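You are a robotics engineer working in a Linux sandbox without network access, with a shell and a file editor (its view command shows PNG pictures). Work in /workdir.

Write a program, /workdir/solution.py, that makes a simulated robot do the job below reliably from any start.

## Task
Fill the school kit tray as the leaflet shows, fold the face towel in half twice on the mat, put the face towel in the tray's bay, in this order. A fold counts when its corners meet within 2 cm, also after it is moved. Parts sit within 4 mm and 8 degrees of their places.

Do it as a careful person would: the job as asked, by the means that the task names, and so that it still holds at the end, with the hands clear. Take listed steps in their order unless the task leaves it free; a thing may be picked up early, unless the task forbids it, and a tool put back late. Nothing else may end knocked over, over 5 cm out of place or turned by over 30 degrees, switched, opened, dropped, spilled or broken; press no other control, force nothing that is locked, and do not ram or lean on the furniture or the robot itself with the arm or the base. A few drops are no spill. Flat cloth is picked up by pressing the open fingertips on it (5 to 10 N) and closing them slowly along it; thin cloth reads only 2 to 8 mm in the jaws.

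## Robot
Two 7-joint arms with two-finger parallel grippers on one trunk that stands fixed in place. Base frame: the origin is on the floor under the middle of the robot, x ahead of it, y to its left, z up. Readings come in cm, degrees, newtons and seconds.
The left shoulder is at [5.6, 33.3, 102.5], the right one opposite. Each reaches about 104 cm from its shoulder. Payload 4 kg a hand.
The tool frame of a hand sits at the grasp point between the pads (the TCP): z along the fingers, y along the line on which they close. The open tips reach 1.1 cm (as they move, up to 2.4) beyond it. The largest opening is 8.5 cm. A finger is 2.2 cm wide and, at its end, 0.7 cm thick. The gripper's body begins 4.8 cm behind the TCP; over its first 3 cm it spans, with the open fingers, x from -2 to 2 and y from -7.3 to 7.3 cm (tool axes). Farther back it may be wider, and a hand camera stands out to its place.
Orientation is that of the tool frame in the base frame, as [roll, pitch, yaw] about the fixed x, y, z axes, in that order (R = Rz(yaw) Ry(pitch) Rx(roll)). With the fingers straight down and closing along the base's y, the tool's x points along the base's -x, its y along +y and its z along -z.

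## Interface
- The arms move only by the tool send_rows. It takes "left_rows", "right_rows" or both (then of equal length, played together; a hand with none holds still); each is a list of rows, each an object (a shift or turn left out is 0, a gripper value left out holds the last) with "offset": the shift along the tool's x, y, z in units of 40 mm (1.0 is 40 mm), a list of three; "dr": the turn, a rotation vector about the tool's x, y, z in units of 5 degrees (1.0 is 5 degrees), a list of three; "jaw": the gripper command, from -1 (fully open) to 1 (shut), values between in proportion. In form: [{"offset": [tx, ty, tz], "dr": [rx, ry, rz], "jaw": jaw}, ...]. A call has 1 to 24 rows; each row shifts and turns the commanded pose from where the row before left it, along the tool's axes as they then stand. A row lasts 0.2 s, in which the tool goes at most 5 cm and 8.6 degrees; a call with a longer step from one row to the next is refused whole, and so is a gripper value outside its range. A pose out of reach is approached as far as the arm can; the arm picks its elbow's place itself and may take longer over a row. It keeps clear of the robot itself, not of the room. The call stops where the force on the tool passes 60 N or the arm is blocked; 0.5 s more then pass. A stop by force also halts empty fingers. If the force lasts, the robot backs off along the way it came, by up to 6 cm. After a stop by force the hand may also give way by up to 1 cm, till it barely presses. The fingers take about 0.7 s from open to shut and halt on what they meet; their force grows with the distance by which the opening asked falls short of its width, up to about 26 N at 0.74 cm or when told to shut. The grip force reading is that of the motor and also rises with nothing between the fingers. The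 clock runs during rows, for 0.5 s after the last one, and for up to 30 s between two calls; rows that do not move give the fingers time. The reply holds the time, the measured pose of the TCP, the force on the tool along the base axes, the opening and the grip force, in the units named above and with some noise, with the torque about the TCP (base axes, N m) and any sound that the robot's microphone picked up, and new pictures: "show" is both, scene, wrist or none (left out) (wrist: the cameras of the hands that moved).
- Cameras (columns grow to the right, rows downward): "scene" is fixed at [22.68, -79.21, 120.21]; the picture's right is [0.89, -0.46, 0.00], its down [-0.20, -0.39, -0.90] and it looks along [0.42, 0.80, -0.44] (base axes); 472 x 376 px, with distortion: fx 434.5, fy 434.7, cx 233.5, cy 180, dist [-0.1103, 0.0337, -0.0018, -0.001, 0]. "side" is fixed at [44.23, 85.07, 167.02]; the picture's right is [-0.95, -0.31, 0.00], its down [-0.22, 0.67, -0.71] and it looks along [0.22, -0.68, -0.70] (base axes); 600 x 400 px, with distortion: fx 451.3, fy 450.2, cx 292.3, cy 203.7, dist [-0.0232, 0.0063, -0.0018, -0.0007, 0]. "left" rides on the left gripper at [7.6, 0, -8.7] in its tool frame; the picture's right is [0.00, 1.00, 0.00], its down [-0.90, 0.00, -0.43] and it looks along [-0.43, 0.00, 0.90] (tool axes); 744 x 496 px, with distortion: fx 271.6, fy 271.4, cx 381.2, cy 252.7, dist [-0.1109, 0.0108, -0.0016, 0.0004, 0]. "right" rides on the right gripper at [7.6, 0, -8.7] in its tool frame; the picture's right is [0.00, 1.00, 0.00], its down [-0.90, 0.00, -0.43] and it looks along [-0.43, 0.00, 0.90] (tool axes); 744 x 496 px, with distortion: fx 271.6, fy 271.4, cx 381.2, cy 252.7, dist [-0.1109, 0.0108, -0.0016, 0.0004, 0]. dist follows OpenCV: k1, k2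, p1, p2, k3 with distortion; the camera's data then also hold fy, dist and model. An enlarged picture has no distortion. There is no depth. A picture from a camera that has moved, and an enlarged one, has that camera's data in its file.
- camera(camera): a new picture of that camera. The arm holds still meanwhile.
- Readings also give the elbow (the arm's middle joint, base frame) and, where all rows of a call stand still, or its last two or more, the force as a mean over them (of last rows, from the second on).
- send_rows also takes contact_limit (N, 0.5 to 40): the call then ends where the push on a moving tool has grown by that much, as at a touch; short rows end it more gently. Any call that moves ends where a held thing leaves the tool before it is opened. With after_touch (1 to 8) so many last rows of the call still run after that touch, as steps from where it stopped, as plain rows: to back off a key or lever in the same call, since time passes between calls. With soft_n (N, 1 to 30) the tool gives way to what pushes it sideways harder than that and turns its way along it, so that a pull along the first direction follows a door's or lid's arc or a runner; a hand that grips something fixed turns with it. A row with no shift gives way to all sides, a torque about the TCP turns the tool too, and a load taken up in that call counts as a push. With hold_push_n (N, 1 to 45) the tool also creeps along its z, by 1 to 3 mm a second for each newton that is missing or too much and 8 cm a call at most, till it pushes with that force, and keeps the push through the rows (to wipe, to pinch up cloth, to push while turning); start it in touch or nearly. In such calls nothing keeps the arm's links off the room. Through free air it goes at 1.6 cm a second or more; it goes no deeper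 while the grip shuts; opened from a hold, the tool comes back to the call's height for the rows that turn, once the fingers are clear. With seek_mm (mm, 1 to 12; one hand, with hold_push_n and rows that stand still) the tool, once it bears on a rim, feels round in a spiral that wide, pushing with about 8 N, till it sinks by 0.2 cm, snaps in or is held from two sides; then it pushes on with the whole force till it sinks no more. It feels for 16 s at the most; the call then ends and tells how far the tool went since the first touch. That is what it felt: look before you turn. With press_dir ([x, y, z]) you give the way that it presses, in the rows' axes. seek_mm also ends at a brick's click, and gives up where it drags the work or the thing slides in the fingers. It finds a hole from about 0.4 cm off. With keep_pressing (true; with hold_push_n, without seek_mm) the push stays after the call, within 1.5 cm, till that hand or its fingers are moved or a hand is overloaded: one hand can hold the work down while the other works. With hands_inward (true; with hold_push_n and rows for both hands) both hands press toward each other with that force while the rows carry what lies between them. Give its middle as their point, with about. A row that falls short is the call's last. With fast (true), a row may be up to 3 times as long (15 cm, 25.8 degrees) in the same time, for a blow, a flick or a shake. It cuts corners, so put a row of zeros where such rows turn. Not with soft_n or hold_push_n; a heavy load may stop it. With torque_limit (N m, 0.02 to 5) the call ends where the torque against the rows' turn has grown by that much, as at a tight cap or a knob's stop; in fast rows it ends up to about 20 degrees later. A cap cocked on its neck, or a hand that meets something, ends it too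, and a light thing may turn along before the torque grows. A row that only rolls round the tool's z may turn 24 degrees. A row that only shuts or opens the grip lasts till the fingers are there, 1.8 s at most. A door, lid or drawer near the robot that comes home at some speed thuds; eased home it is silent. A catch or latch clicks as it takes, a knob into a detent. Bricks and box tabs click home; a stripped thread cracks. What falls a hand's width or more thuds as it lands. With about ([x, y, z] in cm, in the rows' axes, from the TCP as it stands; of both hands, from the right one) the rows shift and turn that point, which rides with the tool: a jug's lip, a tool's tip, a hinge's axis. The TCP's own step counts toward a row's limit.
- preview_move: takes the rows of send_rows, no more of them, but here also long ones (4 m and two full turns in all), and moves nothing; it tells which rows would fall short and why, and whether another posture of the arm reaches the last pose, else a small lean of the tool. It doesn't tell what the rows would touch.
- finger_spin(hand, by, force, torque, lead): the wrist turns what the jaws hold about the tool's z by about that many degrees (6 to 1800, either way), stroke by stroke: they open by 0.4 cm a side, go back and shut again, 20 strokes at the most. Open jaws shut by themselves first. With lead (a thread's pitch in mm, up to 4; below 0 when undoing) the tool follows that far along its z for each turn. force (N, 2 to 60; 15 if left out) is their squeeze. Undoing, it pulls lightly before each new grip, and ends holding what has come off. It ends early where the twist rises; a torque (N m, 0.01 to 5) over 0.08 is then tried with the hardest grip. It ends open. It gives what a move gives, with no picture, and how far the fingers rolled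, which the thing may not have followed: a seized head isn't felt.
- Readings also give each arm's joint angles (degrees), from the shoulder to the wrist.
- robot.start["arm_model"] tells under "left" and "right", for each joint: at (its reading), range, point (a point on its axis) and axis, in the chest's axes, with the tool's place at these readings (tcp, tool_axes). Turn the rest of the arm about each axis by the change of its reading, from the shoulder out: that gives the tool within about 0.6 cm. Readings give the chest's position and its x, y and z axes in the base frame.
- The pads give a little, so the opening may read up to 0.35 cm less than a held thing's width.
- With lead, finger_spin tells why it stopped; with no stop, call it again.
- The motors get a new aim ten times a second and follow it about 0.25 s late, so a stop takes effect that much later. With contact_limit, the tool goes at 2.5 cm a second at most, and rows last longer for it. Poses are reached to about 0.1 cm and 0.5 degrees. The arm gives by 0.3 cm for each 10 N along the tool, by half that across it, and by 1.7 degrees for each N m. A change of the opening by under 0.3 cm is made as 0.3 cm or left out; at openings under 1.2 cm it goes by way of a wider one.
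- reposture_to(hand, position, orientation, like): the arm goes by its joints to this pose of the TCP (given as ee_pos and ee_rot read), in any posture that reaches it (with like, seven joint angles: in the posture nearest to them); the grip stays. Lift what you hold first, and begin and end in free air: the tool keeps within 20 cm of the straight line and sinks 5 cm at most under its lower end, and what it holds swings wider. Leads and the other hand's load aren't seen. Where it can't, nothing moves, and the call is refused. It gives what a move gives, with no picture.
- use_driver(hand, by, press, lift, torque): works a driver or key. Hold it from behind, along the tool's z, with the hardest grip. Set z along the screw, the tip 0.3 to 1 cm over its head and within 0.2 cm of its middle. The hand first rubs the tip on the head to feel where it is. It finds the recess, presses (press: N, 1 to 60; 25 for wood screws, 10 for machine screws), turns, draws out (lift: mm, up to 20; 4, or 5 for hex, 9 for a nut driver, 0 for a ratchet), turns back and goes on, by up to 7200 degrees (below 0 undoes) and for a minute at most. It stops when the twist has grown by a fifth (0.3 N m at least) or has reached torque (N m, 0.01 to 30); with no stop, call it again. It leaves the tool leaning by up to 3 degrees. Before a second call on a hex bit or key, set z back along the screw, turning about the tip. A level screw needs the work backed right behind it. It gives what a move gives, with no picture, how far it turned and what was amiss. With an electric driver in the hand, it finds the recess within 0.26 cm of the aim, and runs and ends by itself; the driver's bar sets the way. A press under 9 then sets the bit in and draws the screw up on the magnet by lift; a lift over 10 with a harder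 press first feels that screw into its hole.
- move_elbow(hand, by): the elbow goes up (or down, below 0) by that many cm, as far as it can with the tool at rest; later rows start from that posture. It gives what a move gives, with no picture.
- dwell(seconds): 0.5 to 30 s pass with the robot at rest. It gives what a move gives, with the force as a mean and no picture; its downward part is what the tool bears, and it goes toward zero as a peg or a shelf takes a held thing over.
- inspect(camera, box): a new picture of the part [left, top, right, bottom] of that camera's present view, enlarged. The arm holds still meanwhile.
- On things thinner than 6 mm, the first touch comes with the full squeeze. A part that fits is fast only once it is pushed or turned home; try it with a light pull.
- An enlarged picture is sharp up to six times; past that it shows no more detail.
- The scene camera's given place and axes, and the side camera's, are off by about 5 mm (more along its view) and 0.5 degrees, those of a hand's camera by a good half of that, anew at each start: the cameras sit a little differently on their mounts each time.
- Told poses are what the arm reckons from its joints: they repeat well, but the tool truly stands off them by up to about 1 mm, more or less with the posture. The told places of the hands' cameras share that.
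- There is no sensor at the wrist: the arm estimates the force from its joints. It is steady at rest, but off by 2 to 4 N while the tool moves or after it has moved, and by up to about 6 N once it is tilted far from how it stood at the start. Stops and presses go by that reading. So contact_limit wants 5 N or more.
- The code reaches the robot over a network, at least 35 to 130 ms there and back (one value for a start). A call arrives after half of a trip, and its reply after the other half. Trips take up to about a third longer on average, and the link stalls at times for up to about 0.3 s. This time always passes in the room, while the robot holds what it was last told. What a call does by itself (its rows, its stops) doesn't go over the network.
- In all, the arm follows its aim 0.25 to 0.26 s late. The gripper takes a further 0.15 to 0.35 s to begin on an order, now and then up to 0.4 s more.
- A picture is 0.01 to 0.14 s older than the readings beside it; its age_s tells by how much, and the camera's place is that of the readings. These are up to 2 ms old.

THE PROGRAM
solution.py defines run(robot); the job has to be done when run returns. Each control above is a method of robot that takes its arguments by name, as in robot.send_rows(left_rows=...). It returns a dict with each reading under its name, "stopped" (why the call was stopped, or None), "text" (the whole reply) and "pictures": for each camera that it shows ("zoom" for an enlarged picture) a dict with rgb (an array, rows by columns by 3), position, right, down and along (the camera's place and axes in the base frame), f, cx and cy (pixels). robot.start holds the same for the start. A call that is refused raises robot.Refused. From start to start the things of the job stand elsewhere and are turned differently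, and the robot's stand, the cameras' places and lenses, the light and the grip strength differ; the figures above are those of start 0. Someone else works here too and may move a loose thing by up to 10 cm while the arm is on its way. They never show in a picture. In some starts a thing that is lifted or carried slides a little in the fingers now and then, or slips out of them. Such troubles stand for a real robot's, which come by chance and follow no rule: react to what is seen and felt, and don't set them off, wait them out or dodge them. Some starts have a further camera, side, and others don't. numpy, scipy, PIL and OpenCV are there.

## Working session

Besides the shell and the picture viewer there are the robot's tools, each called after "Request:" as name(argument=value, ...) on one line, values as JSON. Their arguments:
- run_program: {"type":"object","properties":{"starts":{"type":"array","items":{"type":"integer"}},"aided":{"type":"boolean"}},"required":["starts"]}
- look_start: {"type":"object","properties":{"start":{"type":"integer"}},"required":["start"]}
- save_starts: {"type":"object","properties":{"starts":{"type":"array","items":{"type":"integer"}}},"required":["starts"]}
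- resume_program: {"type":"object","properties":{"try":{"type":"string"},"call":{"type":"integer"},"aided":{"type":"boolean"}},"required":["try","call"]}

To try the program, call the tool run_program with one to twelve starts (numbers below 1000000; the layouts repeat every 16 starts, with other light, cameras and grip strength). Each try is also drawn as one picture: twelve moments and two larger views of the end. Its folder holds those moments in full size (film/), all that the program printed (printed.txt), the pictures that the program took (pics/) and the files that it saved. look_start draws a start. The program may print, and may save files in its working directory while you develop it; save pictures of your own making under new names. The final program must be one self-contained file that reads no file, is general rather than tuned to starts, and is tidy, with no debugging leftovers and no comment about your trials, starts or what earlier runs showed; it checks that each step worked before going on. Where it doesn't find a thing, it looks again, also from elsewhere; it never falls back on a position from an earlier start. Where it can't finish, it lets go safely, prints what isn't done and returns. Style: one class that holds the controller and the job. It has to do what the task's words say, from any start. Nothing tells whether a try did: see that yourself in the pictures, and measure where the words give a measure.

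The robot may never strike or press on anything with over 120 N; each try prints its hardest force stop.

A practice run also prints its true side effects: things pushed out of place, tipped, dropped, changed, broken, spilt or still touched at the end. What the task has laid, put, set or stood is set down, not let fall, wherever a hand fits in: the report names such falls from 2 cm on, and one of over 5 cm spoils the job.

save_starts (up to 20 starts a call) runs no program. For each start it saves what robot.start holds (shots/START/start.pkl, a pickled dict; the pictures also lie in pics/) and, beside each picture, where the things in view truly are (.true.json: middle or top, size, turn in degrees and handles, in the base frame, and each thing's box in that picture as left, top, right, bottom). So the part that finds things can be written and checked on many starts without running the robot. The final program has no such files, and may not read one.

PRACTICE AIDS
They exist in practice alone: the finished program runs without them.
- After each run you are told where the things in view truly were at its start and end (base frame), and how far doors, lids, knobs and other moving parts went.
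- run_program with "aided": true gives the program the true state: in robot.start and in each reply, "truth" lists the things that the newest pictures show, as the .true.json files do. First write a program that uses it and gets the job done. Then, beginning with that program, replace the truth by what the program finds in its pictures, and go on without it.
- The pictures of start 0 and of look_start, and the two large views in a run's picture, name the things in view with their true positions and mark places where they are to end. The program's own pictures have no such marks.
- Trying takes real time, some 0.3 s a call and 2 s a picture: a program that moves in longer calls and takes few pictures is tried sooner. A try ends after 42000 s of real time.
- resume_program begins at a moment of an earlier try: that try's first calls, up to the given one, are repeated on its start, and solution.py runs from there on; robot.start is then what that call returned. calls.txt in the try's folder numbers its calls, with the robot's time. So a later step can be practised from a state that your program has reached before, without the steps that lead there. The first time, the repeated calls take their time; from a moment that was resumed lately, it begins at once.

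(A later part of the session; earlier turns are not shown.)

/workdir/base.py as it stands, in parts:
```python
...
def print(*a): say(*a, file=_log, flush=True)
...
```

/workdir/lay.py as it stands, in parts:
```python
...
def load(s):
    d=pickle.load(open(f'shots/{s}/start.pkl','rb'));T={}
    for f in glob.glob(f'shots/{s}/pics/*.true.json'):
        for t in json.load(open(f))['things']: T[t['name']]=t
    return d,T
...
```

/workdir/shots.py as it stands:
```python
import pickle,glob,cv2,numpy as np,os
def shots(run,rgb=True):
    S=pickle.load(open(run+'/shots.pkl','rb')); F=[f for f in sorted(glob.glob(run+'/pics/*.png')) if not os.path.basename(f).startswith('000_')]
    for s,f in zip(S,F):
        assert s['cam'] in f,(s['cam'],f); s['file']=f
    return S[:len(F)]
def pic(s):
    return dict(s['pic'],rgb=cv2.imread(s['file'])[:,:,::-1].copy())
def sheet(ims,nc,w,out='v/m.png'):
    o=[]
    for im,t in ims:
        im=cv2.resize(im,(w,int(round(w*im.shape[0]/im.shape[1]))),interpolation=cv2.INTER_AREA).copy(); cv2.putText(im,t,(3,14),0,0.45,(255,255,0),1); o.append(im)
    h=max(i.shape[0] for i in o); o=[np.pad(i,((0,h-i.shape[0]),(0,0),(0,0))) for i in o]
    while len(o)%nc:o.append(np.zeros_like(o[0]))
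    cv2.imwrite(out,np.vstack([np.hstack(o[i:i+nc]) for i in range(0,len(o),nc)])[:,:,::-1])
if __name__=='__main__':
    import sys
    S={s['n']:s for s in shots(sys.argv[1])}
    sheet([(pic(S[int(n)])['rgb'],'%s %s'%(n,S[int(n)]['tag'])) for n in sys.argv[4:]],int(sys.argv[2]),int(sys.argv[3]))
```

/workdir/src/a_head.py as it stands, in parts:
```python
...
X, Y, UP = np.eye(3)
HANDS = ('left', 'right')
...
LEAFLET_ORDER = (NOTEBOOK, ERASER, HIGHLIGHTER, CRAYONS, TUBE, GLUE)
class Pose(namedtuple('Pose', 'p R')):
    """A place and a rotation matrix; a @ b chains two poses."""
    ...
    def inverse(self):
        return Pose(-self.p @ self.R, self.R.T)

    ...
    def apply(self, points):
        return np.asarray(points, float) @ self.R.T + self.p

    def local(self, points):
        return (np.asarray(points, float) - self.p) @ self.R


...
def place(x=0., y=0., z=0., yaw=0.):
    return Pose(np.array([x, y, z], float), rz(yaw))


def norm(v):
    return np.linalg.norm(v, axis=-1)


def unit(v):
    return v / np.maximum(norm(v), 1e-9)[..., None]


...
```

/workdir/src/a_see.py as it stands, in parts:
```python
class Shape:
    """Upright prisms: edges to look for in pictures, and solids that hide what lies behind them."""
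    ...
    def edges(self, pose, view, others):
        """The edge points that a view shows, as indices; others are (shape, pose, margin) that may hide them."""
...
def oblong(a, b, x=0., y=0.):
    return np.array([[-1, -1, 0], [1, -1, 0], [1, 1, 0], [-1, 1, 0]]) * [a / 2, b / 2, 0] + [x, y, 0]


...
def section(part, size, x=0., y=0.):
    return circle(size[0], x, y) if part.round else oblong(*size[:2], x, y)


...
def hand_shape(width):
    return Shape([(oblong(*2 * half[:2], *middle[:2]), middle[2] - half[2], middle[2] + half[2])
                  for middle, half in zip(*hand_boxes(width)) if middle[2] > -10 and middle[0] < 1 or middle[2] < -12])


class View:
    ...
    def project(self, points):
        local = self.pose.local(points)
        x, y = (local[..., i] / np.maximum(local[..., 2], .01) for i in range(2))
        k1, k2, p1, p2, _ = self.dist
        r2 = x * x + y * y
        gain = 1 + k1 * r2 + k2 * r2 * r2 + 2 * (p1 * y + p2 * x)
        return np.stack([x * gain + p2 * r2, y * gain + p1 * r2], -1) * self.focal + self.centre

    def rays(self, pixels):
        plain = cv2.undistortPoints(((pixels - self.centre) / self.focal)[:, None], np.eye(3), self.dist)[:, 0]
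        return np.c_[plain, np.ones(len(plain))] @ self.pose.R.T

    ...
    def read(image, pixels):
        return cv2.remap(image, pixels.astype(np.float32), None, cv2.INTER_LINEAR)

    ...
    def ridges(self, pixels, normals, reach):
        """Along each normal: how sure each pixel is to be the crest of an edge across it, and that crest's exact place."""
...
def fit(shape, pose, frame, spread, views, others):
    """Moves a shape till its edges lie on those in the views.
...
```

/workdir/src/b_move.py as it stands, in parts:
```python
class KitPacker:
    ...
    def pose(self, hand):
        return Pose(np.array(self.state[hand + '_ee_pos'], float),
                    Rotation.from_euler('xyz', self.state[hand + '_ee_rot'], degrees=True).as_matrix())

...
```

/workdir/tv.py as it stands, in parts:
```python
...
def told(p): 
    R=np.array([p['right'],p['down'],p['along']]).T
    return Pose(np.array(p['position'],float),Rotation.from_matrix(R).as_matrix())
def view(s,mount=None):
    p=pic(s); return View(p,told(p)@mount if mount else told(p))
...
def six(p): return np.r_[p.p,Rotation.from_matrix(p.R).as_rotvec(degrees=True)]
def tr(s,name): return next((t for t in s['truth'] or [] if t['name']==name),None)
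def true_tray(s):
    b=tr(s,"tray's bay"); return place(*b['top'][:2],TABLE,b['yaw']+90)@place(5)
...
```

Request:
run_program(starts=[16,17,18,19,20,22,23,24,25,26,27,28], aided=true)

```text
start 16: the program ran to its end; ended at 58 s after 41 calls; force stops 0; side effects: none; picture: runs/016_start16/film.png
truly, at the start (base frame, cm): crayon box middle [63.2, 43.5, 77.7], turned 84.0 degrees; yellow squared notebook middle [75.3, 21.7, 80.6], turned -58.0 degrees; eraser middle [67.9, 23.2, 75.8], turned -79.0 degrees; pencil tube middle [59.0, 19.3, 78.0], turned -161.0 degrees; glue stick middle [66.3, 35.3, 77.2], turned -83.0 degrees; highlighter middle [61.1, 25.2, 77.5], turned -78.0 degrees; face towel middle [72.7, -2.7, 73.3], its own corners [[55.6, 11.4, 73.3], [58.6, -18.7, 73.4], [88.8, -16.3, 73.3], [85.9, 13.8, 73.6]], 100% lying open; mat top [71.6, 0.5, 73.0], turned -90.0 degrees; tray's bay top [65.6, -31.0, 73.4], turned -90.0 degrees; notebook stand middle [75.3, 21.7, 74.6], turned -58.0 degrees
truly, at the end (base frame, cm): crayon box middle [63.2, 43.5, 77.7], turned 84.0 degrees; yellow squared notebook middle [75.3, 21.7, 80.6], turned -58.0 degrees; eraser middle [67.9, 23.2, 75.8], turned -79.0 degrees; pencil tube middle [59.0, 19.3, 78.0], turned -161.0 degrees; glue stick middle [66.3, 35.3, 77.2], turned -83.0 degrees; highlighter middle [61.1, 25.2, 77.5], turned -78.0 degrees; face towel middle [72.7, -2.7, 73.3], its own corners [[55.6, 11.4, 73.3], [58.6, -18.7, 73.4], [88.8, -16.3, 73.3], [85.9, 13.8, 73.6]], 100% lying open; mat top [71.6, 0.5, 73.0], turned -90.0 degrees; tray's bay top [65.6, -31.0, 73.4], turned -90.0 degrees; notebook stand middle [75.3, 21.7, 74.6], turned -58.0 degrees;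 left steel cupboard door middle [70.7, -78.8, 92.0], turned to 0.0 degrees (shut 0.0, open 105.0)
truly, parts that move: left steel cupboard door turns from 0 (shut) to 105 (open) degrees: 0 at the start, 0 to 0 on the way, 0 at the end
ok 57.5

start 17: the program ran to its end; ended at 57 s after 41 calls; force stops 0; side effects: none; picture: runs/016_start17/film.png
truly, at the start (base frame, cm): crayon box middle [75.8, 33.5, 77.7], turned -37.0 degrees; yellow squared notebook middle [75.5, 17.6, 80.6], turned -102.0 degrees; eraser middle [65.7, 31.4, 75.8], turned -125.0 degrees; pencil tube middle [63.0, 19.2, 78.0], turned -68.0 degrees; glue stick middle [69.6, 28.6, 77.2], turned -91.0 degrees; highlighter middle [66.8, 36.1, 77.5], turned -115.0 degrees; face towel middle [72.4, -8.8, 73.3], its own corners [[55.9, 6.0, 73.3], [57.6, -24.2, 73.4], [88.0, -23.0, 73.3], [86.2, 7.1, 73.6]], 100% lying open; mat top [71.6, -4.5, 73.0], turned -90.0 degrees; tray's bay top [65.6, -36.0, 73.4], turned -90.0 degrees; notebook stand middle [75.5, 17.6, 74.6], turned -102.0 degrees; kit tray middle [70.6, -36.0, 74.7], turned -90.0 degrees
truly, at the end (base frame, cm): crayon box middle [75.8, 33.5, 77.7], turned -37.0 degrees; yellow squared notebook middle [75.5, 17.6, 80.6], turned -102.0 degrees; eraser middle [65.7, 31.4, 75.8], turned -125.0 degrees; pencil tube middle [63.0, 19.2, 78.0], turned -68.0 degrees; glue stick middle [69.6, 28.6, 77.2], turned -91.0 degrees; highlighter middle [66.8, 36.1, 77.5], turned -115.0 degrees; face towel middle [72.4, -8.8, 73.3], its own corners [[55.9, 6.0, 73.3], [57.6, -24.2, 73.4], [88.0, -23.0, 73.3], [86.2, 7.1, 73.6]], 100% lying open; mat top [71.6, -4.5, 73.0], turned -90.0 degrees; tray's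 bay top [65.6, -36.0, 73.4], turned -90.0 degrees; notebook stand middle [75.5, 17.6, 74.6], turned -102.0 degrees; left steel cupboard door middle [70.7, -83.8, 92.0], turned to 0.0 degrees (shut 0.0, open 105.0); kit tray middle [70.6, -36.0, 74.7], turned -90.0 degrees
truly, parts that move: left steel cupboard door turns from 0 (shut) to 105 (open) degrees: 0 at the start, 0 to 0 on the way, 0 at the end
ok 57.0

start 18: the program ran to its end; ended at 62 s after 41 calls; force stops 0; side effects: none; picture: runs/016_start18/film.png
truly, at the start (base frame, cm): crayon box middle [32.7, 72.0, 77.7], turned 179.0 degrees; yellow squared notebook middle [51.5, 68.9, 80.6], turned -42.0 degrees; eraser middle [28.1, 68.3, 75.8], turned -66.0 degrees; pencil tube middle [36.0, 51.7, 78.0], turned -53.0 degrees; glue stick middle [25.9, 58.4, 77.2], turned -82.0 degrees; highlighter middle [30.2, 62.4, 77.5], turned -19.0 degrees; face towel middle [55.1, 44.1, 73.3], its own corners [[32.9, 43.3, 73.3], [55.1, 22.8, 73.4], [76.1, 44.7, 73.3], [53.8, 64.8, 74.0]], 100% lying open; mat top [57.4, 43.9, 73.0], turned -45.0 degrees; tray's bay top [75.4, 17.4, 73.4], turned -45.0 degrees
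truly, at the end (base frame, cm): crayon box middle [32.7, 72.0, 77.7], turned 179.0 degrees; yellow squared notebook middle [51.5, 68.9, 80.6], turned -42.0 degrees; eraser middle [28.1, 68.3, 75.8], turned -66.0 degrees; pencil tube middle [36.0, 51.7, 78.0], turned -53.0 degrees; glue stick middle [25.9, 58.4, 77.2], turned -82.0 degrees; highlighter middle [30.2, 62.4, 77.5], turned -19.0 degrees; face towel middle [55.1, 44.1, 73.3], its own corners [[32.9, 43.3, 73.3], [55.1, 22.8, 73.4], [76.1, 44.7, 73.3], [53.8, 64.8, 74.0]], 100% lying open; mat top [57.4, 43.9, 73.0], turned -45.0 degrees; tray's bay top [75.4, 17.4, 73.4], turned -45.0 degrees; notebook stand middle [51.5, 68.9, 74.6], turned -42.0 degrees
truly, parts that move: left steel cupboard door turns from 0 (shut) to 105 (open) degrees: 0 at the start, 0 to 0 on the way, 0 at the end
ok 62.0

start 19: the program ran to its end; ended at 57 s after 41 calls; force stops 0; side effects: none; picture: runs/016_start19/film.png
truly, at the start (base frame, cm): crayon box middle [65.9, 22.9, 77.7], turned -142.0 degrees; yellow squared notebook middle [84.7, 19.8, 80.6], turned -121.0 degrees; eraser middle [76.1, 23.3, 75.8], turned -97.0 degrees; pencil tube middle [64.7, 15.3, 78.0], turned -20.0 degrees; glue stick middle [67.1, 31.4, 77.2], turned -101.0 degrees; highlighter middle [55.4, 26.0, 77.5], turned -110.0 degrees; face towel middle [72.0, -6.9, 73.3], its own corners [[58.3, 10.6, 73.3], [54.7, -19.4, 73.4], [84.8, -23.7, 73.3], [88.4, 6.3, 73.6]], 100% lying open; mat top [71.6, -4.5, 73.0], turned -90.0 degrees; tray's bay top [65.6, -36.0, 73.4], turned -90.0 degrees; kit tray middle [70.6, -36.0, 74.7], turned -90.0 degrees
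truly, at the end (base frame, cm): crayon box middle [65.9, 22.9, 77.7], turned -142.0 degrees; yellow squared notebook middle [84.7, 19.8, 80.6], turned -121.0 degrees; eraser middle [76.1, 23.3, 75.8], turned -97.0 degrees; pencil tube middle [64.7, 15.3, 78.0], turned -20.0 degrees; glue stick middle [67.1, 31.4, 77.2], turned -101.0 degrees; highlighter middle [55.4, 26.0, 77.5], turned -110.0 degrees; face towel middle [72.0, -6.9, 73.3], its own corners [[58.3, 10.6, 73.3], [54.7, -19.4, 73.4], [84.8, -23.7, 73.3], [88.4, 6.3, 73.6]], 100% lying open; mat top [71.6, -4.5, 73.0], turned -90.0 degrees; tray's bay top [65.6, -36.0, 73.4], turned -90.0 degrees; notebook stand middle [84.7, 19.8, 74.6], turned -121.0 degrees; left steel cupboard door middle [70.7, -83.8, 92.0], turned to 0.0 degrees (shut 0.0, open 105.0); kit tray middle [70.6, -36.0, 74.7], turned -90.0 degrees
truly, parts that move: left steel cupboard door turns from 0 (shut) to 105 (open) degrees: 0 at the start, 0 to 0 on the way, 0 at the end
ok 56.8

start 20: the program ran to its end; ended at 61 s after 41 calls; force stops 0; side effects: none; picture: runs/016_start20/film.png
truly, at the start (base frame, cm): crayon box middle [75.8, 25.6, 77.7], turned 145.0 degrees; yellow squared notebook middle [73.8, 36.3, 80.6], turned -117.0 degrees; eraser middle [61.7, 43.8, 75.8], turned -84.0 degrees; pencil tube middle [64.0, 33.7, 78.0], turned -138.0 degrees; glue stick middle [65.6, 40.4, 77.2], turned -79.0 degrees; highlighter middle [67.6, 47.4, 77.5], turned -79.0 degrees; face towel middle [70.9, 3.6, 73.3], its own corners [[53.2, 17.0, 73.3], [57.5, -13.0, 73.4], [87.6, -9.2, 73.3], [83.3, 20.6, 73.6]], 100% lying open; mat top [71.6, 5.5, 73.0], turned -90.0 degrees; tray's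 bay top [65.6, -26.0, 73.4], turned -90.0 degrees; tall riser middle [18.0, 90.5, 79.0], turned 0.0 degrees; kit tray middle [70.6, -26.0, 74.7], turned -90.0 degrees; purple notebook pack middle [17.5, 98.5, 83.9], turned 0.0 degrees; blue notebook pack middle [17.5, 104.5, 83.9], turned 0.0 degrees
truly, at the end (base frame, cm): crayon box middle [75.8, 25.6, 77.7], turned 145.0 degrees; yellow squared notebook middle [73.8, 36.3, 80.6], turned -117.0 degrees; eraser middle [61.7, 43.8, 75.8], turned -84.0 degrees; pencil tube middle [64.0, 33.7, 78.0], turned -138.0 degrees; glue stick middle [65.6, 40.4, 77.2], turned -79.0 degrees; highlighter middle [67.6, 47.4, 77.5], turned -79.0 degrees; face towel middle [70.9, 3.6, 73.3], its own corners [[53.2, 17.0, 73.3], [57.5, -13.0, 73.4], [87.6, -9.2, 73.3], [83.3, 20.6, 73.6]], 100% lying open; mat top [71.6, 5.5, 73.0], turned -90.0 degrees; tray's bay top [65.6, -26.0, 73.4], turned -90.0 degrees; notebook stand middle [73.8, 36.3, 74.6], turned -117.0 degrees; left steel cupboard door middle [70.7, -73.8, 92.0], turned to 0.0 degrees (shut 0.0, open 105.0)
truly, parts that move: left steel cupboard door turns from 0 (shut) to 105 (open) degrees: 0 at the start, 0 to 0 on the way, 0 at the end
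ok 60.9

start 22: the program ran to its end; ended at 59 s after 41 calls; force stops 0; side effects: none; picture: runs/016_start22/film.png
truly, at the start (base frame, cm): crayon box middle [53.0, 69.4, 77.7], turned 141.0 degrees; yellow squared notebook middle [40.2, 57.6, 80.6], turned -25.0 degrees; eraser middle [37.1, 71.1, 75.8], turned -19.0 degrees; pencil tube middle [18.7, 75.2, 78.0], turned 155.0 degrees; glue stick middle [27.8, 58.9, 77.2], turned -82.0 degrees; highlighter middle [26.6, 66.8, 77.5], turned -57.0 degrees; face towel middle [58.3, 46.1, 73.3], its own corners [[36.2, 46.6, 73.3], [57.2, 24.9, 73.4], [79.4, 45.5, 73.3], [58.5, 67.2, 73.6]], 100% lying open; mat top [57.4, 43.9, 73.0], turned -45.0 degrees; tray's bay top [75.4, 17.4, 73.4], turned -45.0 degrees; notebook stand middle [40.2, 57.6, 74.6], turned -25.0 degrees
truly, at the end (base frame, cm): crayon box middle [53.0, 69.4, 77.7], turned 141.0 degrees; yellow squared notebook middle [40.2, 57.6, 80.6], turned -25.0 degrees; eraser middle [37.1, 71.1, 75.8], turned -19.0 degrees; pencil tube middle [18.7, 75.2, 78.0], turned 155.0 degrees; glue stick middle [27.8, 58.9, 77.2], turned -82.0 degrees; highlighter middle [26.6, 66.8, 77.5], turned -57.0 degrees; face towel middle [58.3, 46.1, 73.3], its own corners [[36.2, 46.6, 73.3], [57.2, 24.9, 73.4], [79.4, 45.5, 73.3], [58.5, 67.2, 73.6]], 100% lying open; mat top [57.4, 43.9, 73.0], turned -45.0 degrees; tray's bay top [75.4, 17.4, 73.4], turned -45.0 degrees; notebook stand middle [40.2, 57.6, 74.6], turned -25.0 degrees
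truly, parts that move: left steel cupboard door turns from 0 (shut) to 105 (open) degrees: 0 at the start, 0 to 0 on the way, 0 at the end
ok 58.7

start 23: the program ran to its end; ended at 62 s after 41 calls; force stops 0; side effects: none; picture: runs/016_start23/film.png
truly, at the start (base frame, cm): crayon box middle [37.3, 51.1, 77.7], turned 96.0 degrees; yellow squared notebook middle [45.6, 67.7, 80.6], turned -8.0 degrees; eraser middle [30.1, 75.1, 75.8], turned -47.0 degrees; pencil tube middle [32.7, 61.6, 78.0], turned -121.0 degrees; glue stick middle [24.0, 54.2, 77.2], turned -35.0 degrees; highlighter middle [25.8, 71.3, 77.5], turned -47.0 degrees; face towel middle [58.3, 41.8, 73.3], its own corners [[36.3, 39.0, 73.3], [60.3, 20.6, 73.4], [79.2, 44.4, 73.3], [55.2, 62.7, 73.6]], 100% lying open; mat top [57.4, 43.9, 73.0], turned -45.0 degrees; tray's bay top [75.4, 17.4, 73.4], turned -45.0 degrees; notebook stand middle [45.6, 67.7, 74.6], turned -8.0 degrees
truly, at the end (base frame, cm): crayon box middle [37.3, 51.1, 77.7], turned 96.0 degrees; yellow squared notebook middle [45.6, 67.7, 80.6], turned -8.0 degrees; eraser middle [30.1, 75.1, 75.8], turned -47.0 degrees; pencil tube middle [32.7, 61.6, 78.0], turned -121.0 degrees; glue stick middle [24.0, 54.2, 77.2], turned -35.0 degrees; highlighter middle [25.8, 71.3, 77.5], turned -47.0 degrees; face towel middle [58.3, 41.8, 73.3], its own corners [[36.3, 39.0, 73.3], [60.3, 20.6, 73.4], [79.2, 44.4, 73.3], [55.2, 62.7, 73.6]], 100% lying open; mat top [57.4, 43.9, 73.0], turned -45.0 degrees; tray's bay top [75.4, 17.4, 73.4], turned -45.0 degrees; notebook stand middle [45.6, 67.7, 74.6], turned -8.0 degrees
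truly, parts that move: left steel cupboard door turns from 0 (shut) to 105 (open) degrees: 0 at the start, 0 to 0 on the way, 0 at the end
ok 61.3

start 24: the program ran to its end; ended at 59 s after 41 calls; force stops 0; side effects: none; picture: runs/016_start24/film.png
truly, at the start (base frame, cm): crayon box middle [63.8, 20.7, 77.7], turned 142.0 degrees; yellow squared notebook middle [71.6, 23.4, 80.6], turned -82.0 degrees; eraser middle [77.5, 32.2, 75.8], turned -125.0 degrees; pencil tube middle [57.6, 45.5, 78.0], turned 17.0 degrees; glue stick middle [64.4, 26.9, 77.2], turned -89.0 degrees; highlighter middle [61.2, 32.6, 77.5], turned -94.0 degrees; face towel middle [71.2, -1.7, 73.3], its own corners [[52.7, 10.5, 73.3], [58.9, -19.1, 73.4], [88.7, -13.4, 73.6], [82.5, 16.1, 73.6]], 100% lying open; mat top [71.6, 0.5, 73.0], turned -90.0 degrees; tray's bay top [65.6, -31.0, 73.4], turned -90.0 degrees; notebook stand middle [71.6, 23.4, 74.6], turned -82.0 degrees; kit tray middle [70.6, -31.0, 74.7], turned -90.0 degrees
truly, at the end (base frame, cm): crayon box middle [63.8, 20.7, 77.7], turned 142.0 degrees; yellow squared notebook middle [71.6, 23.4, 80.6], turned -82.0 degrees; eraser middle [77.5, 32.2, 75.8], turned -125.0 degrees; pencil tube middle [57.6, 45.5, 78.0], turned 17.0 degrees; glue stick middle [64.4, 26.9, 77.2], turned -89.0 degrees; highlighter middle [61.2, 32.6, 77.5], turned -94.0 degrees; face towel middle [71.2, -1.7, 73.3], its own corners [[52.7, 10.5, 73.3], [58.9, -19.1, 73.4], [88.7, -13.4, 73.6], [82.5, 16.1, 73.6]], 100% lying open; mat top [71.6, 0.5, 73.0], turned -90.0 degrees; tray's bay top [65.6, -31.0, 73.4], turned -90.0 degrees; notebook stand middle [71.6, 23.4, 74.6], turned -82.0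 degrees; left steel cupboard door middle [70.7, -78.8, 92.0], turned to 0.0 degrees (shut 0.0, open 105.0)
truly, parts that move: left steel cupboard door turns from 0 (shut) to 105 (open) degrees: 0 at the start, 0 to 0 on the way, 0 at the end
ok 58.7

start 25: the program ran to its end; ended at 61 s after 41 calls; force stops 0; side effects: none; picture: runs/016_start25/film.png
truly, at the start (base frame, cm): crayon box middle [29.1, 71.6, 77.7], turned -64.0 degrees; yellow squared notebook middle [47.2, 74.9, 80.6], turned -84.0 degrees; eraser middle [25.5, 65.9, 75.8], turned -77.0 degrees; pencil tube middle [42.6, 63.5, 78.0], turned 87.0 degrees; glue stick middle [34.9, 58.6, 77.2], turned -74.0 degrees; highlighter middle [22.2, 62.5, 77.5], turned -50.0 degrees; face towel middle [60.6, 45.9, 73.3], its own corners [[38.5, 44.1, 73.3], [61.5, 24.6, 73.4], [81.6, 47.3, 73.3], [58.6, 66.9, 73.6]], 100% lying open; mat top [57.4, 43.9, 73.0], turned -45.0 degrees; tray's bay top [75.4, 17.4, 73.4], turned -45.0 degrees; notebook stand middle [47.2, 74.9, 74.6], turned -84.0 degrees
truly, at the end (base frame, cm): crayon box middle [29.1, 71.6, 77.7], turned -64.0 degrees; yellow squared notebook middle [47.2, 74.9, 80.6], turned -84.0 degrees; eraser middle [25.5, 65.9, 75.8], turned -77.0 degrees; pencil tube middle [42.6, 63.5, 78.0], turned 87.0 degrees; glue stick middle [34.9, 58.6, 77.2], turned -74.0 degrees; highlighter middle [22.2, 62.5, 77.5], turned -50.0 degrees; face towel middle [60.6, 45.9, 73.3], its own corners [[38.5, 44.1, 73.3], [61.5, 24.6, 73.4], [81.6, 47.3, 73.3], [58.6, 66.9, 73.6]], 100% lying open; mat top [57.4, 43.9, 73.0], turned -45.0 degrees; tray's bay top [75.4, 17.4, 73.4], turned -45.0 degrees; notebook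 stand middle [47.2, 74.9, 74.6], turned -84.0 degrees
truly, parts that move: left steel cupboard door turns from 0 (shut) to 105 (open) degrees: 0 at the start, 0 to 0 on the way, 0 at the end
ok 61.3

start 26: the program ran to its end; ended at 60 s after 41 calls; force stops 0; side effects: none; picture: runs/016_start26/film.png
truly, at the start (base frame, cm): crayon box middle [61.7, 32.2, 77.7], turned -85.0 degrees; yellow squared notebook middle [77.4, 20.4, 80.6], turned -113.0 degrees; eraser middle [71.9, 36.0, 75.8], turned -119.0 degrees; pencil tube middle [66.2, 23.7, 78.0], turned -22.0 degrees; glue stick middle [55.7, 17.4, 77.2], turned -90.0 degrees; highlighter middle [67.0, 36.2, 77.5], turned -79.0 degrees; face towel middle [70.7, -7.5, 73.3], its own corners [[56.2, 9.3, 73.3], [54.0, -20.9, 73.4], [84.3, -23.6, 73.3], [86.4, 6.5, 73.6]], 100% lying open; mat top [71.6, -4.5, 73.0], turned -90.0 degrees; tray's bay top [65.6, -36.0, 73.4], turned -90.0 degrees; tall riser middle [18.0, 80.5, 79.0], turned 0.0 degrees; purple notebook pack middle [17.5, 88.5, 83.9], turned 0.0 degrees; blue notebook pack middle [17.5, 94.5, 83.9], turned 0.0 degrees
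truly, at the end (base frame, cm): crayon box middle [61.7, 32.2, 77.7], turned -85.0 degrees; yellow squared notebook middle [77.4, 20.4, 80.6], turned -113.0 degrees; eraser middle [71.9, 36.0, 75.8], turned -119.0 degrees; pencil tube middle [66.2, 23.7, 78.0], turned -22.0 degrees; glue stick middle [55.7, 17.4, 77.2], turned -90.0 degrees; highlighter middle [67.0, 36.2, 77.5], turned -79.0 degrees; face towel middle [70.7, -7.5, 73.3], its own corners [[56.2, 9.3, 73.3], [54.0, -20.9, 73.4], [84.3, -23.6, 73.3], [86.4, 6.5, 73.6]], 100% lying open; mat top [71.6, -4.5, 73.0], turned -90.0 degrees; tray's bay top [65.6, -36.0, 73.4], turned -90.0 degrees; notebook stand middle [77.4, 20.4, 74.6], turned -113.0 degrees; left steel cupboard door middle [70.7, -83.8, 92.0], turned to 0.0 degrees (shut 0.0, open 105.0); kit tray middle [70.6, -36.0, 74.7], turned -90.0 degrees
truly, parts that move: left steel cupboard door turns from 0 (shut) to 105 (open) degrees: 0 at the start, 0 to 0 on the way, 0 at the end
ok 59.5

start 27: the program ran to its end; ended at 60 s after 41 calls; force stops 0; side effects: none; picture: runs/016_start27/film.png
truly, at the start (base frame, cm): crayon box middle [64.8, 43.5, 77.7], turned -84.0 degrees; yellow squared notebook middle [70.9, 23.9, 80.6], turned -81.0 degrees; eraser middle [71.4, 41.3, 75.8], turned -68.0 degrees; pencil tube middle [74.0, 34.9, 78.0], turned -160.0 degrees; glue stick middle [58.8, 29.3, 77.2], turned -101.0 degrees; highlighter middle [59.7, 38.6, 77.5], turned -55.0 degrees; face towel middle [73.8, 0.2, 73.4], its own corners [[57.4, 15.0, 73.3], [59.1, -15.1, 73.4], [88.8, -14.1, 75.0], [87.5, 16.1, 74.1]], 100% lying open; mat top [71.6, 0.5, 73.0], turned -90.0 degrees; tray's bay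 top [65.6, -31.0, 73.4], turned -90.0 degrees; tall riser middle [18.0, 85.5, 79.0], turned 0.0 degrees; purple notebook pack middle [17.5, 93.5, 83.9], turned 0.0 degrees; blue notebook pack middle [17.5, 99.5, 83.9], turned 0.0 degrees
truly, at the end (base frame, cm): crayon box middle [64.8, 43.5, 77.7], turned -84.0 degrees; yellow squared notebook middle [70.9, 23.9, 80.6], turned -81.0 degrees; eraser middle [71.4, 41.3, 75.8], turned -68.0 degrees; pencil tube middle [74.0, 34.9, 78.0], turned -160.0 degrees; glue stick middle [58.8, 29.3, 77.2], turned -101.0 degrees; highlighter middle [59.7, 38.6, 77.5], turned -55.0 degrees; face towel middle [73.8, 0.2, 73.4], its own corners [[57.4, 15.0, 73.3], [59.1, -15.1, 73.4], [88.8, -14.1, 75.0], [87.5, 16.1, 74.1]], 100% lying open; mat top [71.6, 0.5, 73.0], turned -90.0 degrees; tray's bay top [65.6, -31.0, 73.4], turned -90.0 degrees; notebook stand middle [70.9, 23.9, 74.6], turned -81.0 degrees; left steel cupboard door middle [70.7, -78.8, 92.0], turned to 0.0 degrees (shut 0.0, open 105.0)
truly, parts that move: left steel cupboard door turns from 0 (shut) to 105 (open) degrees: 0 at the start, 0 to 0 on the way, 0 at the end
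ok 59.2

start 28: the program ran to its end; ended at 57 s after 41 calls; force stops 0; side effects: none; picture: runs/016_start28/film.png
truly, at the start (base frame, cm): crayon box middle [66.8, 23.2, 77.7], turned 68.0 degrees; yellow squared notebook middle [75.9, 25.9, 80.6], turned -115.0 degrees; eraser middle [63.4, 36.8, 75.8], turned -85.0 degrees; pencil tube middle [58.8, 42.2, 78.0], turned -66.0 degrees; glue stick middle [56.4, 29.7, 77.2], turned -64.0 degrees; highlighter middle [62.0, 30.0, 77.5], turned -89.0 degrees; face towel middle [70.7, 3.0, 73.3], its own corners [[54.2, 17.8, 73.3], [55.9, -12.4, 73.4], [86.3, -11.2, 73.3], [84.5, 18.9, 73.6]], 100% lying open; mat top [71.6, 0.5, 73.0], turned -90.0 degrees; tray's bay top [65.6, -31.0, 73.4], turned -90.0 degrees; tall riser middle [18.0, 85.5, 79.0], turned 0.0 degrees; kit tray middle [70.6, -31.0, 74.7], turned -90.0 degrees; purple notebook pack middle [17.5, 93.5, 83.9], turned 0.0 degrees
truly, at the end (base frame, cm): crayon box middle [66.8, 23.2, 77.7], turned 68.0 degrees; yellow squared notebook middle [75.9, 25.9, 80.6], turned -115.0 degrees; eraser middle [63.4, 36.8, 75.8], turned -85.0 degrees; pencil tube middle [58.8, 42.2, 78.0], turned -66.0 degrees; glue stick middle [56.4, 29.7, 77.2], turned -64.0 degrees; highlighter middle [62.0, 30.0, 77.5], turned -89.0 degrees; face towel middle [70.7, 3.0, 73.3], its own corners [[54.2, 17.8, 73.3], [55.9, -12.4, 73.4], [86.3, -11.2, 73.3], [84.5, 18.9, 73.6]], 100% lying open; mat top [71.6, 0.5, 73.0], turned -90.0 degrees; tray's bay top [65.6, -31.0, 73.4], turned -90.0 degrees; notebook stand middle [75.9, 25.9, 74.6], turned -115.0 degrees; left steel cupboard door middle [70.7, -78.8, 92.0], turned to 0.0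 degrees (shut 0.0, open 105.0)
truly, parts that move: left steel cupboard door turns from 0 (shut) to 105 (open) degrees: 0 at the start, 0 to 0 on the way, 0 at the end
ok 56.8
```

```bash
cd /workdir; python - <<'E'
from shots import *
import glob
ims=[];ims2=[]
for r in sorted(glob.glob('runs/016_*')):
    S=shots(r)
    ims+= [(pic(s)['rgb'][:330],r[-2:]) for s in S if s['tag']=='survey'][:1]
    ims2+=[(pic(s)['rgb'],r[-2:]+s['of']) for s in S if s['tag']=='fingers']
sheet(ims,3,600,'v/m1.png'); sheet(ims2[:2]+ims2[4:6],2,744,'v/m2.png')
E
```

```text
(no output)
```

View /workdir/v/m1.png

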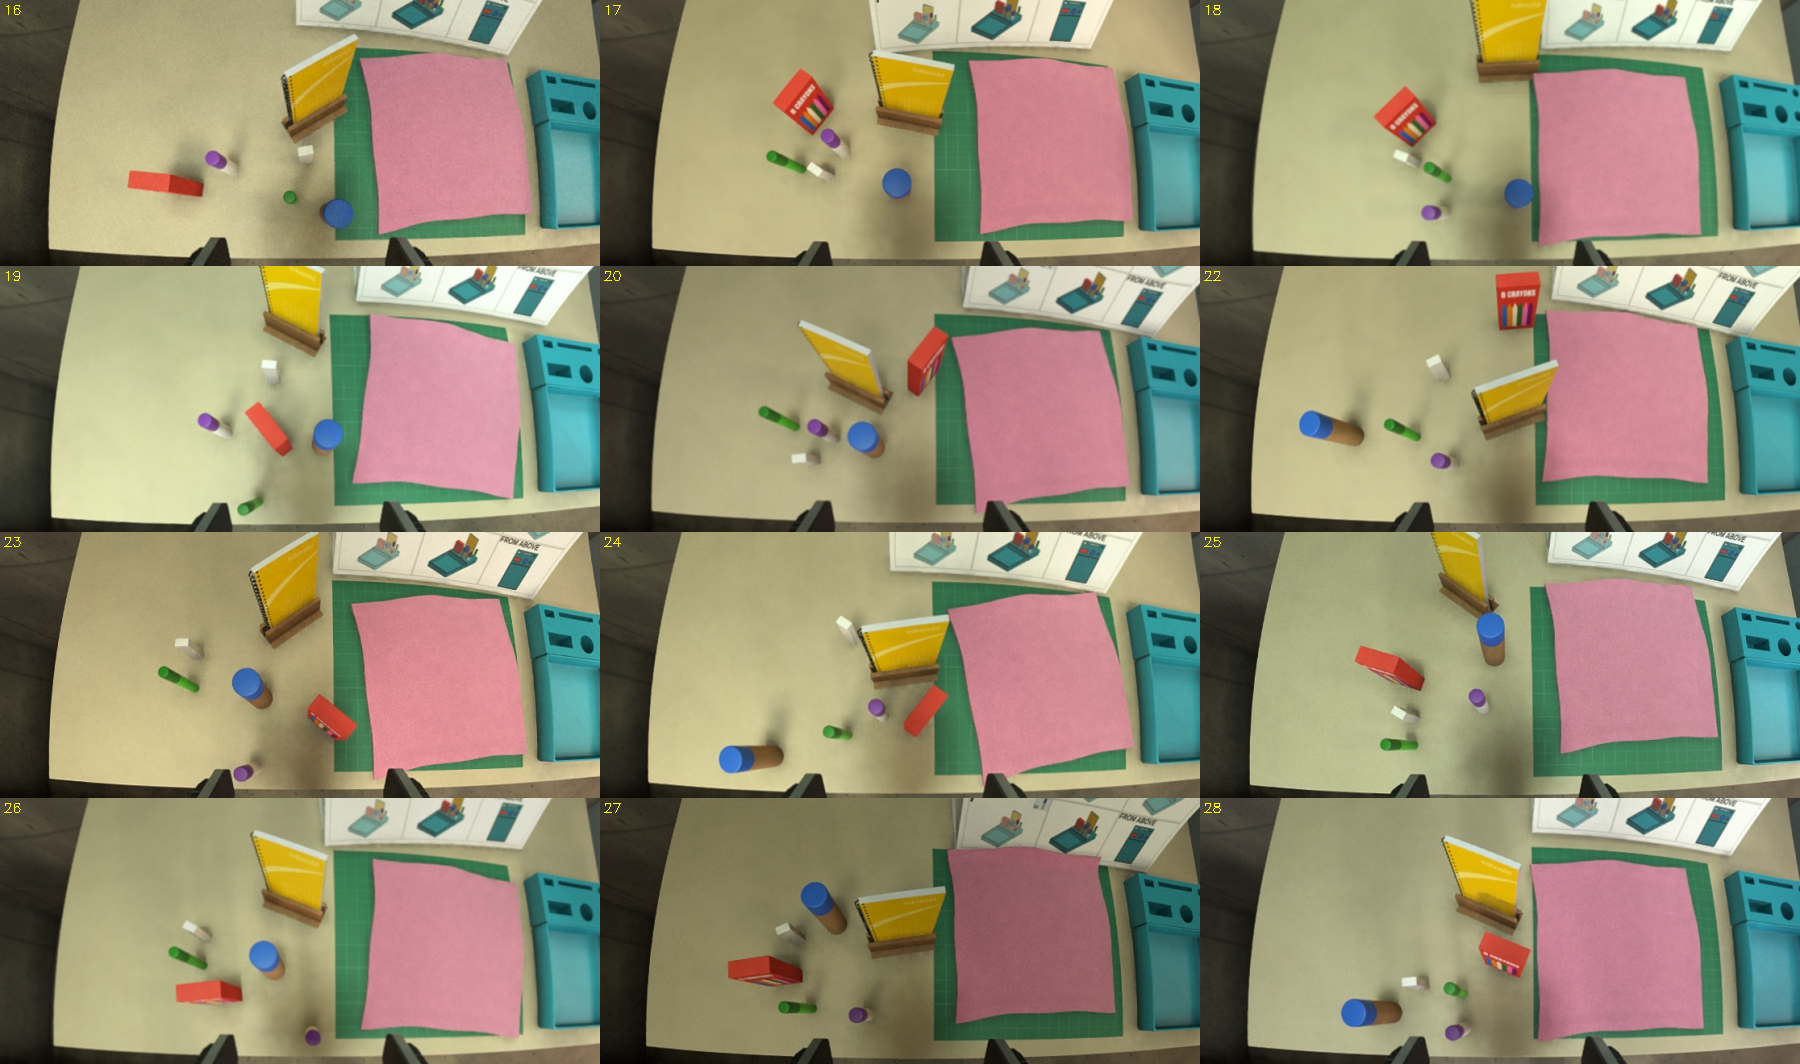

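View /workdir/v/m2.png

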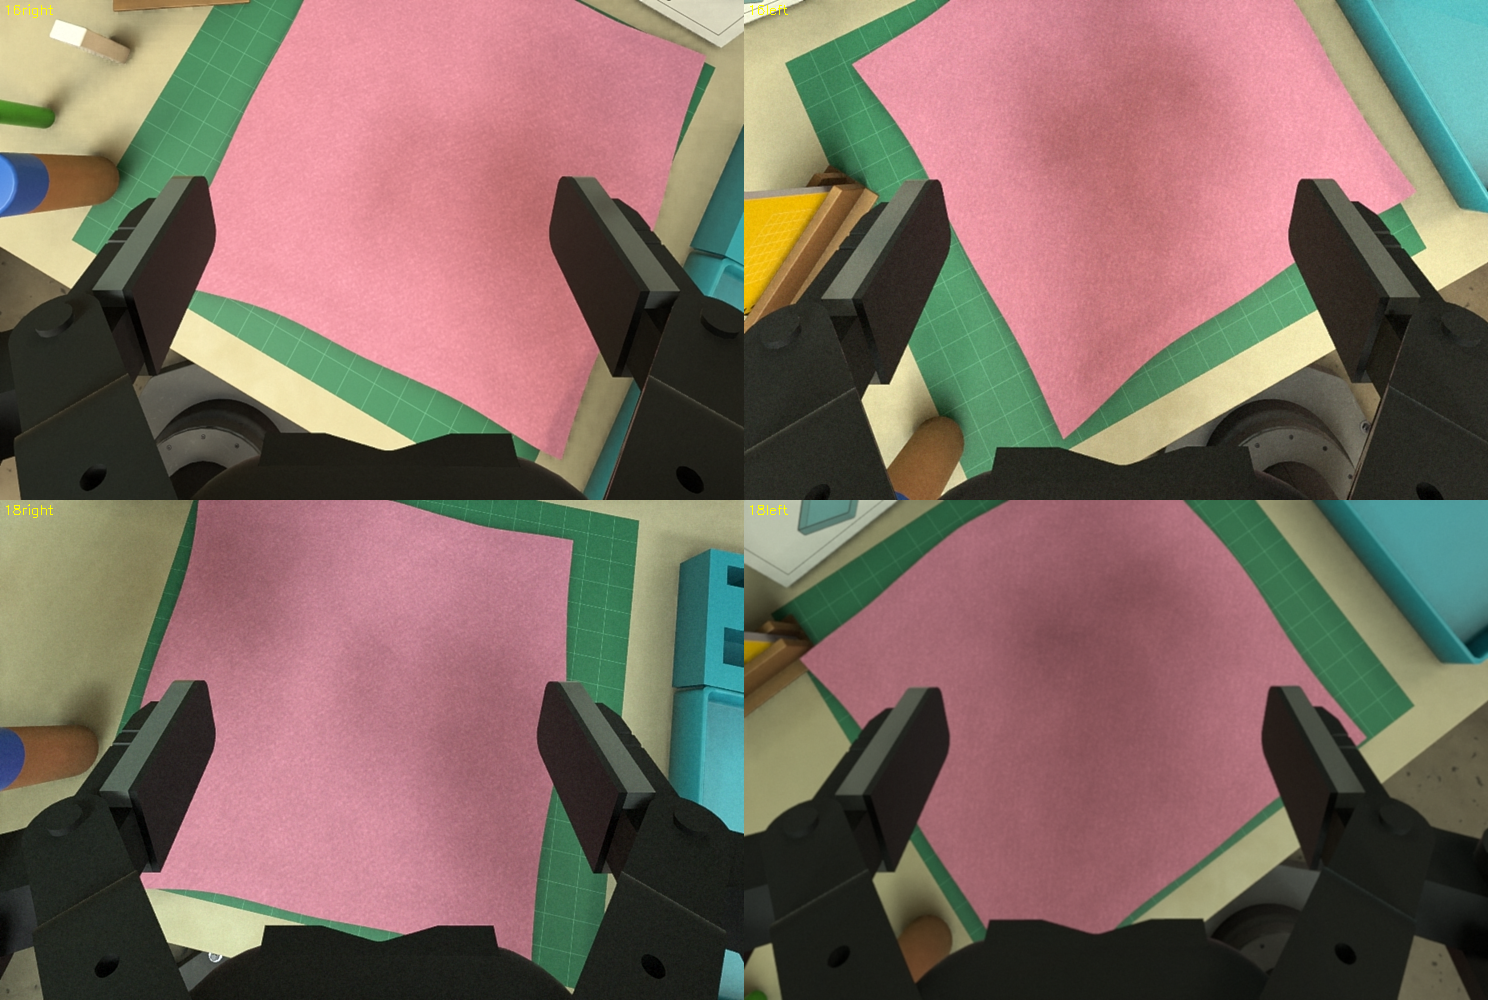

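```bash
cd /workdir; cat > t2.py <<'E'
from tv import *
import glob,pickle
from scipy.optimize import least_squares
BLOCK=Shape([(oblong(10,20,10),0,3.5)],[section(p,p.hole,*p.socket)+3.5*UP for p in LEAFLET_ORDER])
def P6(x): return Pose(np.array(x[:3]),Rotation.from_rotvec(x[3:],degrees=True).as_matrix())
M={};res=[];pts=[]
top=place(10,0,3.5)
for r in sorted(glob.glob('runs/016_*')):
    S=shots(r); T=true_tray(next(s for s in S if tr(s,"tray's bay")))
    for h in HANDS:
        obs=[]
        for s in S:
            if s['tag']=='tray' and s['of']==h:
                v=view(s); others=[(hand_shape(8.5),Pose(*s['poses'][h]),.2)]
                P,sup=fit(BLOCK,T,T@top,np.array([.5,.5,.5,1,1,1]),[v],others)
                P,sup=fit(BLOCK,P,P@top,np.array([.2,.2,.2,1,1,1]),[v],others)
                obs.append((v.pose,v.pose.inverse()@P@top,sup[0]))
                i=BLOCK.edges(P,v,others); i=i[BLOCK.points[i,2]==3.5]
                px=v.project(P.apply(BLOCK.points[i])); n=unit(v.project(P.apply(BLOCK.points[i]+.01*BLOCK.along[i]))-px)@[[0,1],[-1,0]]
                c,o=v.ridges(px,n,5); k=(c/(1+o**2/9)).argmax(1); ok=c[np.arange(len(k)),k]>.4
                q=px+n*o[np.arange(len(k)),k][:,None]; e=P.local(v.pose.p); d=v.rays(q)@P.R; q=e+d*((3.5-e[2])/d[:,2:])
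                pts+=[(a,b) for a,b in zip(i[ok],q[ok])]
        def f(x): return np.concatenate([six((T@top@place(*x[6:9],x[9])).inverse()@C@P6(x[:6])@O)/[.04,.04,.04,.1,.1,.1] for C,O,_ in obs]+[x/[.4,.4,.4,.4,.4,.4,.04,.04,.04,.1]])
        x=least_squares(f,np.zeros(10)).x; M[r,h]=x[:6]
        print(r[-2:],h[0],x[:6],x[6:],'rms %.1f'%np.sqrt((f(x)**2).mean()),[round(o[2],2) for o in obs])
pickle.dump(M,open('mounts.pkl','wb'))
I=np.array([p[0] for p in pts]);Q=np.array([p[1] for p in pts]); B=BLOCK.points[I]; A=BLOCK.along[I]
for p in LEAFLET_ORDER:
    c=np.array(p.socket); 
    if p.round:
        k=np.abs(norm(B[:,:2]-c)-p.hole[0]/2)<.03; n=unit(B[k,:2]-c); x=np.linalg.lstsq(np.c_[n,np.ones(k.sum())],((Q[k]-B[k])[:,:2]*n).sum(1),rcond=None)[0]; print(p.name,np.round(c+x[:2],3).tolist(),round(p.hole[0]+2*x[2],3))
    else:
        k=(np.abs(B[:,:2]-c)<np.array(p.hole)/2+.01).all(1); o=[]
        for ax in (0,1):
            lo,hi=[np.median(Q[k&(np.abs(A[:,ax])<.1)&((B[:,ax]-c[ax])*s>0),ax]) for s in (-1,1)]; o+=[round((lo+hi)/2,3),round(hi-lo,3)]
        print(p.name,o)
print([round(np.median(Q[np.abs(B[:,a]-b)<.001,a]),3) for a,b in ((0,5),(0,15),(1,-10),(1,10))])
E
python t2.py
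```

```text
16 l [-0.07  0.14  0.43 -0.2   0.21  0.03] [-0.01 -0.02  0.01 -0.07] rms 0.6 [np.float64(0.98), np.float64(0.91), np.float64(0.9)]
16 r [-0.15  0.24  0.32  0.13 -0.24 -0.07] [-0.01 -0.05 -0.02 -0.02] rms 1.0 [np.float64(0.97), np.float64(0.91), np.float64(0.98)]
17 l [ 0.07 -0.15 -0.16 -0.07 -0.01  0.02] [-0.04  0.06 -0.05 -0.02] rms 0.6 [np.float64(0.94), np.float64(0.96), np.float64(0.91)]
17 r [ 0.14 -0.09 -0.34  0.   -0.12 -0.01] [ 0.   -0.08 -0.01 -0.  ] rms 0.7 [np.float64(0.96), np.float64(0.87), np.float64(0.95)]
18 l [ 0.38 -0.12 -0.61  0.09  0.16  0.16] [ 0.04  0.02 -0.02  0.01] rms 0.9 [np.float64(0.98), np.float64(0.95), np.float64(0.96)]
18 r [-0.12  0.05 -0.13 -0.09  0.18 -0.23] [-0.09 -0.04 -0.07 -0.03] rms 0.8 [np.float64(0.9), np.float64(0.9), np.float64(0.9)]
19 l [ 0.11  0.08 -0.13 -0.35  0.03  0.68] [ 0.03 -0.01  0.01  0.02] rms 0.6 [np.float64(0.95), np.float64(0.93), np.float64(0.9)]
19 r [ 0.12 -0.3  -0.26 -0.08  0.02  0.09] [ 0.    0.02 -0.01 -0.02] rms 0.6 [np.float64(0.97), np.float64(0.92), np.float64(0.97)]
20 l [-0.02  0.21 -0.09 -0.12 -0.26  0.12] [ 0.04 -0.11  0.06 -0.02] rms 1.0 [np.float64(0.96), np.float64(0.9), np.float64(0.9)]
20 r [ 0.01  0.24 -0.27 -0.01  0.01  0.08] [ 0.02  0.01 -0.02 -0.04] rms 0.7 [np.float64(0.96), np.float64(0.91), np.float64(0.97)]
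22 l [-0.09  0.24  0.18 -0.11 -0.01  0.26] [-0.   -0.04  0.   -0.  ] rms 0.5 [np.float64(1.0), np.float64(0.96), np.float64(0.92)]
22 r [ 0.3   0.01 -0.4   0.03  0.11 -0.02] [-0.11  0.   -0.08 -0.06] rms 1.0 [np.float64(0.91), np.float64(0.91), np.float64(0.92)]
23 l [-0.07  0.11  0.09 -0.16  0.12  0.35] [ 0.02  0.11 -0.01 -0.05] rms 0.8 [np.float64(1.0), np.float64(0.96), np.float64(0.93)]
23 r [-0.06 -0.07 -0.14 -0.16  0.11 -0.35] [-0.04 -0.04 -0.03 -0.01] rms 0.6 [np.float64(0.91), np.float64(0.9), np.float64(0.94)]
24 l [ 0.13 -0.03  0.51 -0.12  0.    0.22] [-0.    0.    0.    0.05] rms 0.7 [np.float64(0.98), np.float64(0.93), np.float64(0.92)]
24 r [-0.11  0.04  0.26 -0.16 -0.26  0.34] [ 0.03 -0.   -0.01  0.01] rms 0.8 [np.float64(0.97), np.float64(0.91), np.float64(0.97)]
25 l [ 0.18 -0.1  -0.01  0.31  0.19  0.05] [-0.02 -0.   -0.01 -0.01] rms 0.5 [np.float64(1.0), np.float64(0.96), np.float64(0.94)]
25 r [-0.09 -0.16  0.32 -0.01 -0.12 -0.07] [0.05 0.01 0.03 0.02] rms 0.5 [np.float64(0.9), np.float64(0.84), np.float64(0.93)]
26 l [-0.18  0.14 -0.53 -0.   -0.05  0.25] [ 0.    0.06 -0.04 -0.06] rms 0.6 [np.float64(0.93), np.float64(0.94), np.float64(0.89)]
26 r [ 0.03  0.08 -0.65 -0.17  0.17 -0.03] [-0.02  0.05 -0.01 -0.01] rms 0.8 [np.float64(0.95), np.float64(0.91), np.float64(0.96)]
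27 l [-0.11  0.02  0.08  0.35  0.16 -0.06] [-0.02 -0.02  0.   -0.04] rms 0.6 [np.float64(0.97), np.float64(0.96), np.float64(0.92)]
27 r [-0.07 -0.1  -0.81  0.29 -0.17 -0.27] [-0.05  0.04 -0.02 -0.06] rms 0.8 [np.float64(0.96), np.float64(0.9), np.float64(0.96)]
28 l [ 0.07  0.06  0.2  -0.12  0.15  0.11] [-0.03  0.06 -0.04 -0.03] rms 0.6 [np.float64(0.98), np.float64(0.96), np.float64(0.91)]
28 r [-0.21 -0.18 -0.29 -0.26 -0.   -0.07] [-0.03 -0.01 -0.01  0.05] rms 0.6 [np.float64(0.96), np.float64(0.92), np.float64(0.96)]
notebook [np.float64(13.506), np.float64(0.909), np.float64(0.003), np.float64(9.695)]
eraser [np.float64(13.21), np.float64(1.465), np.float64(7.522), np.float64(2.477)]
highlighter [13.208, -7.417] 1.804
crayon box [np.float64(7.993), np.float64(2.581), np.float64(5.617), np.float64(6.392)]
pencil tube [7.994, -2.003] 3.815
glue stick [7.994, -7.118] 2.206
[np.float64(4.997), np.float64(14.998), np.float64(-10.0), np.float64(10.012)]
```

```bash
cd /workdir; cat > t3.py <<'E'
from tv import *
import glob,pickle
def P6(x): return Pose(np.array(x[:3]),Rotation.from_rotvec(x[3:],degrees=True).as_matrix())
M=pickle.load(open('mounts.pkl','rb'))
acc=[[],[],[],[]];N=[]
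g=np.arange(-2,2,.01); z=np.arange(1.6,-3.4,-.01); y=np.arange(3.2,7.2,.01)
for r in sorted(glob.glob('runs/016_*')):
    for s in shots(r):
        if s['tag']=='fingers':
            h=s['of']; v=view(s,P6(M[r,h])); T=Pose(*s['poses'][h]); N.append(six(T.inverse()@told(s['pic'])))
            for k,sg in enumerate((-1,1)):
                A,Z=np.meshgrid(g,z); acc[k].append(v.read(v.rgb,v.project(T.apply(np.stack([A,0*A+sg*4.26,Z],-1)))))
                A,Z=np.meshgrid(y,z); acc[2+k].append(v.read(v.rgb,v.project(T.apply(np.stack([0*A+1.1,sg*A,Z],-1)))))
np.set_printoptions(precision=3); print(np.mean(N,0),np.std(N,0)); print(Rotation.from_rotvec(np.mean(N,0)[3:],degrees=True).as_matrix())
ims=[]
for a in acc:
    im=(255*(np.mean(a,0)/255)**.6).astype(np.uint8); im[10::50,::4]=255; im[::4,::50]=255; ims.append((im,''))
sheet(ims,4,400)
E
python t3.py
```

```text
[  7.62   -0.002  -8.657 -19.981 -19.996  88.371] [0.038 0.047 0.04  0.061 0.058 0.053]
[[ 0.    -0.903 -0.43 ]
 [ 1.     0.    -0.   ]
 [ 0.    -0.43   0.903]]
```

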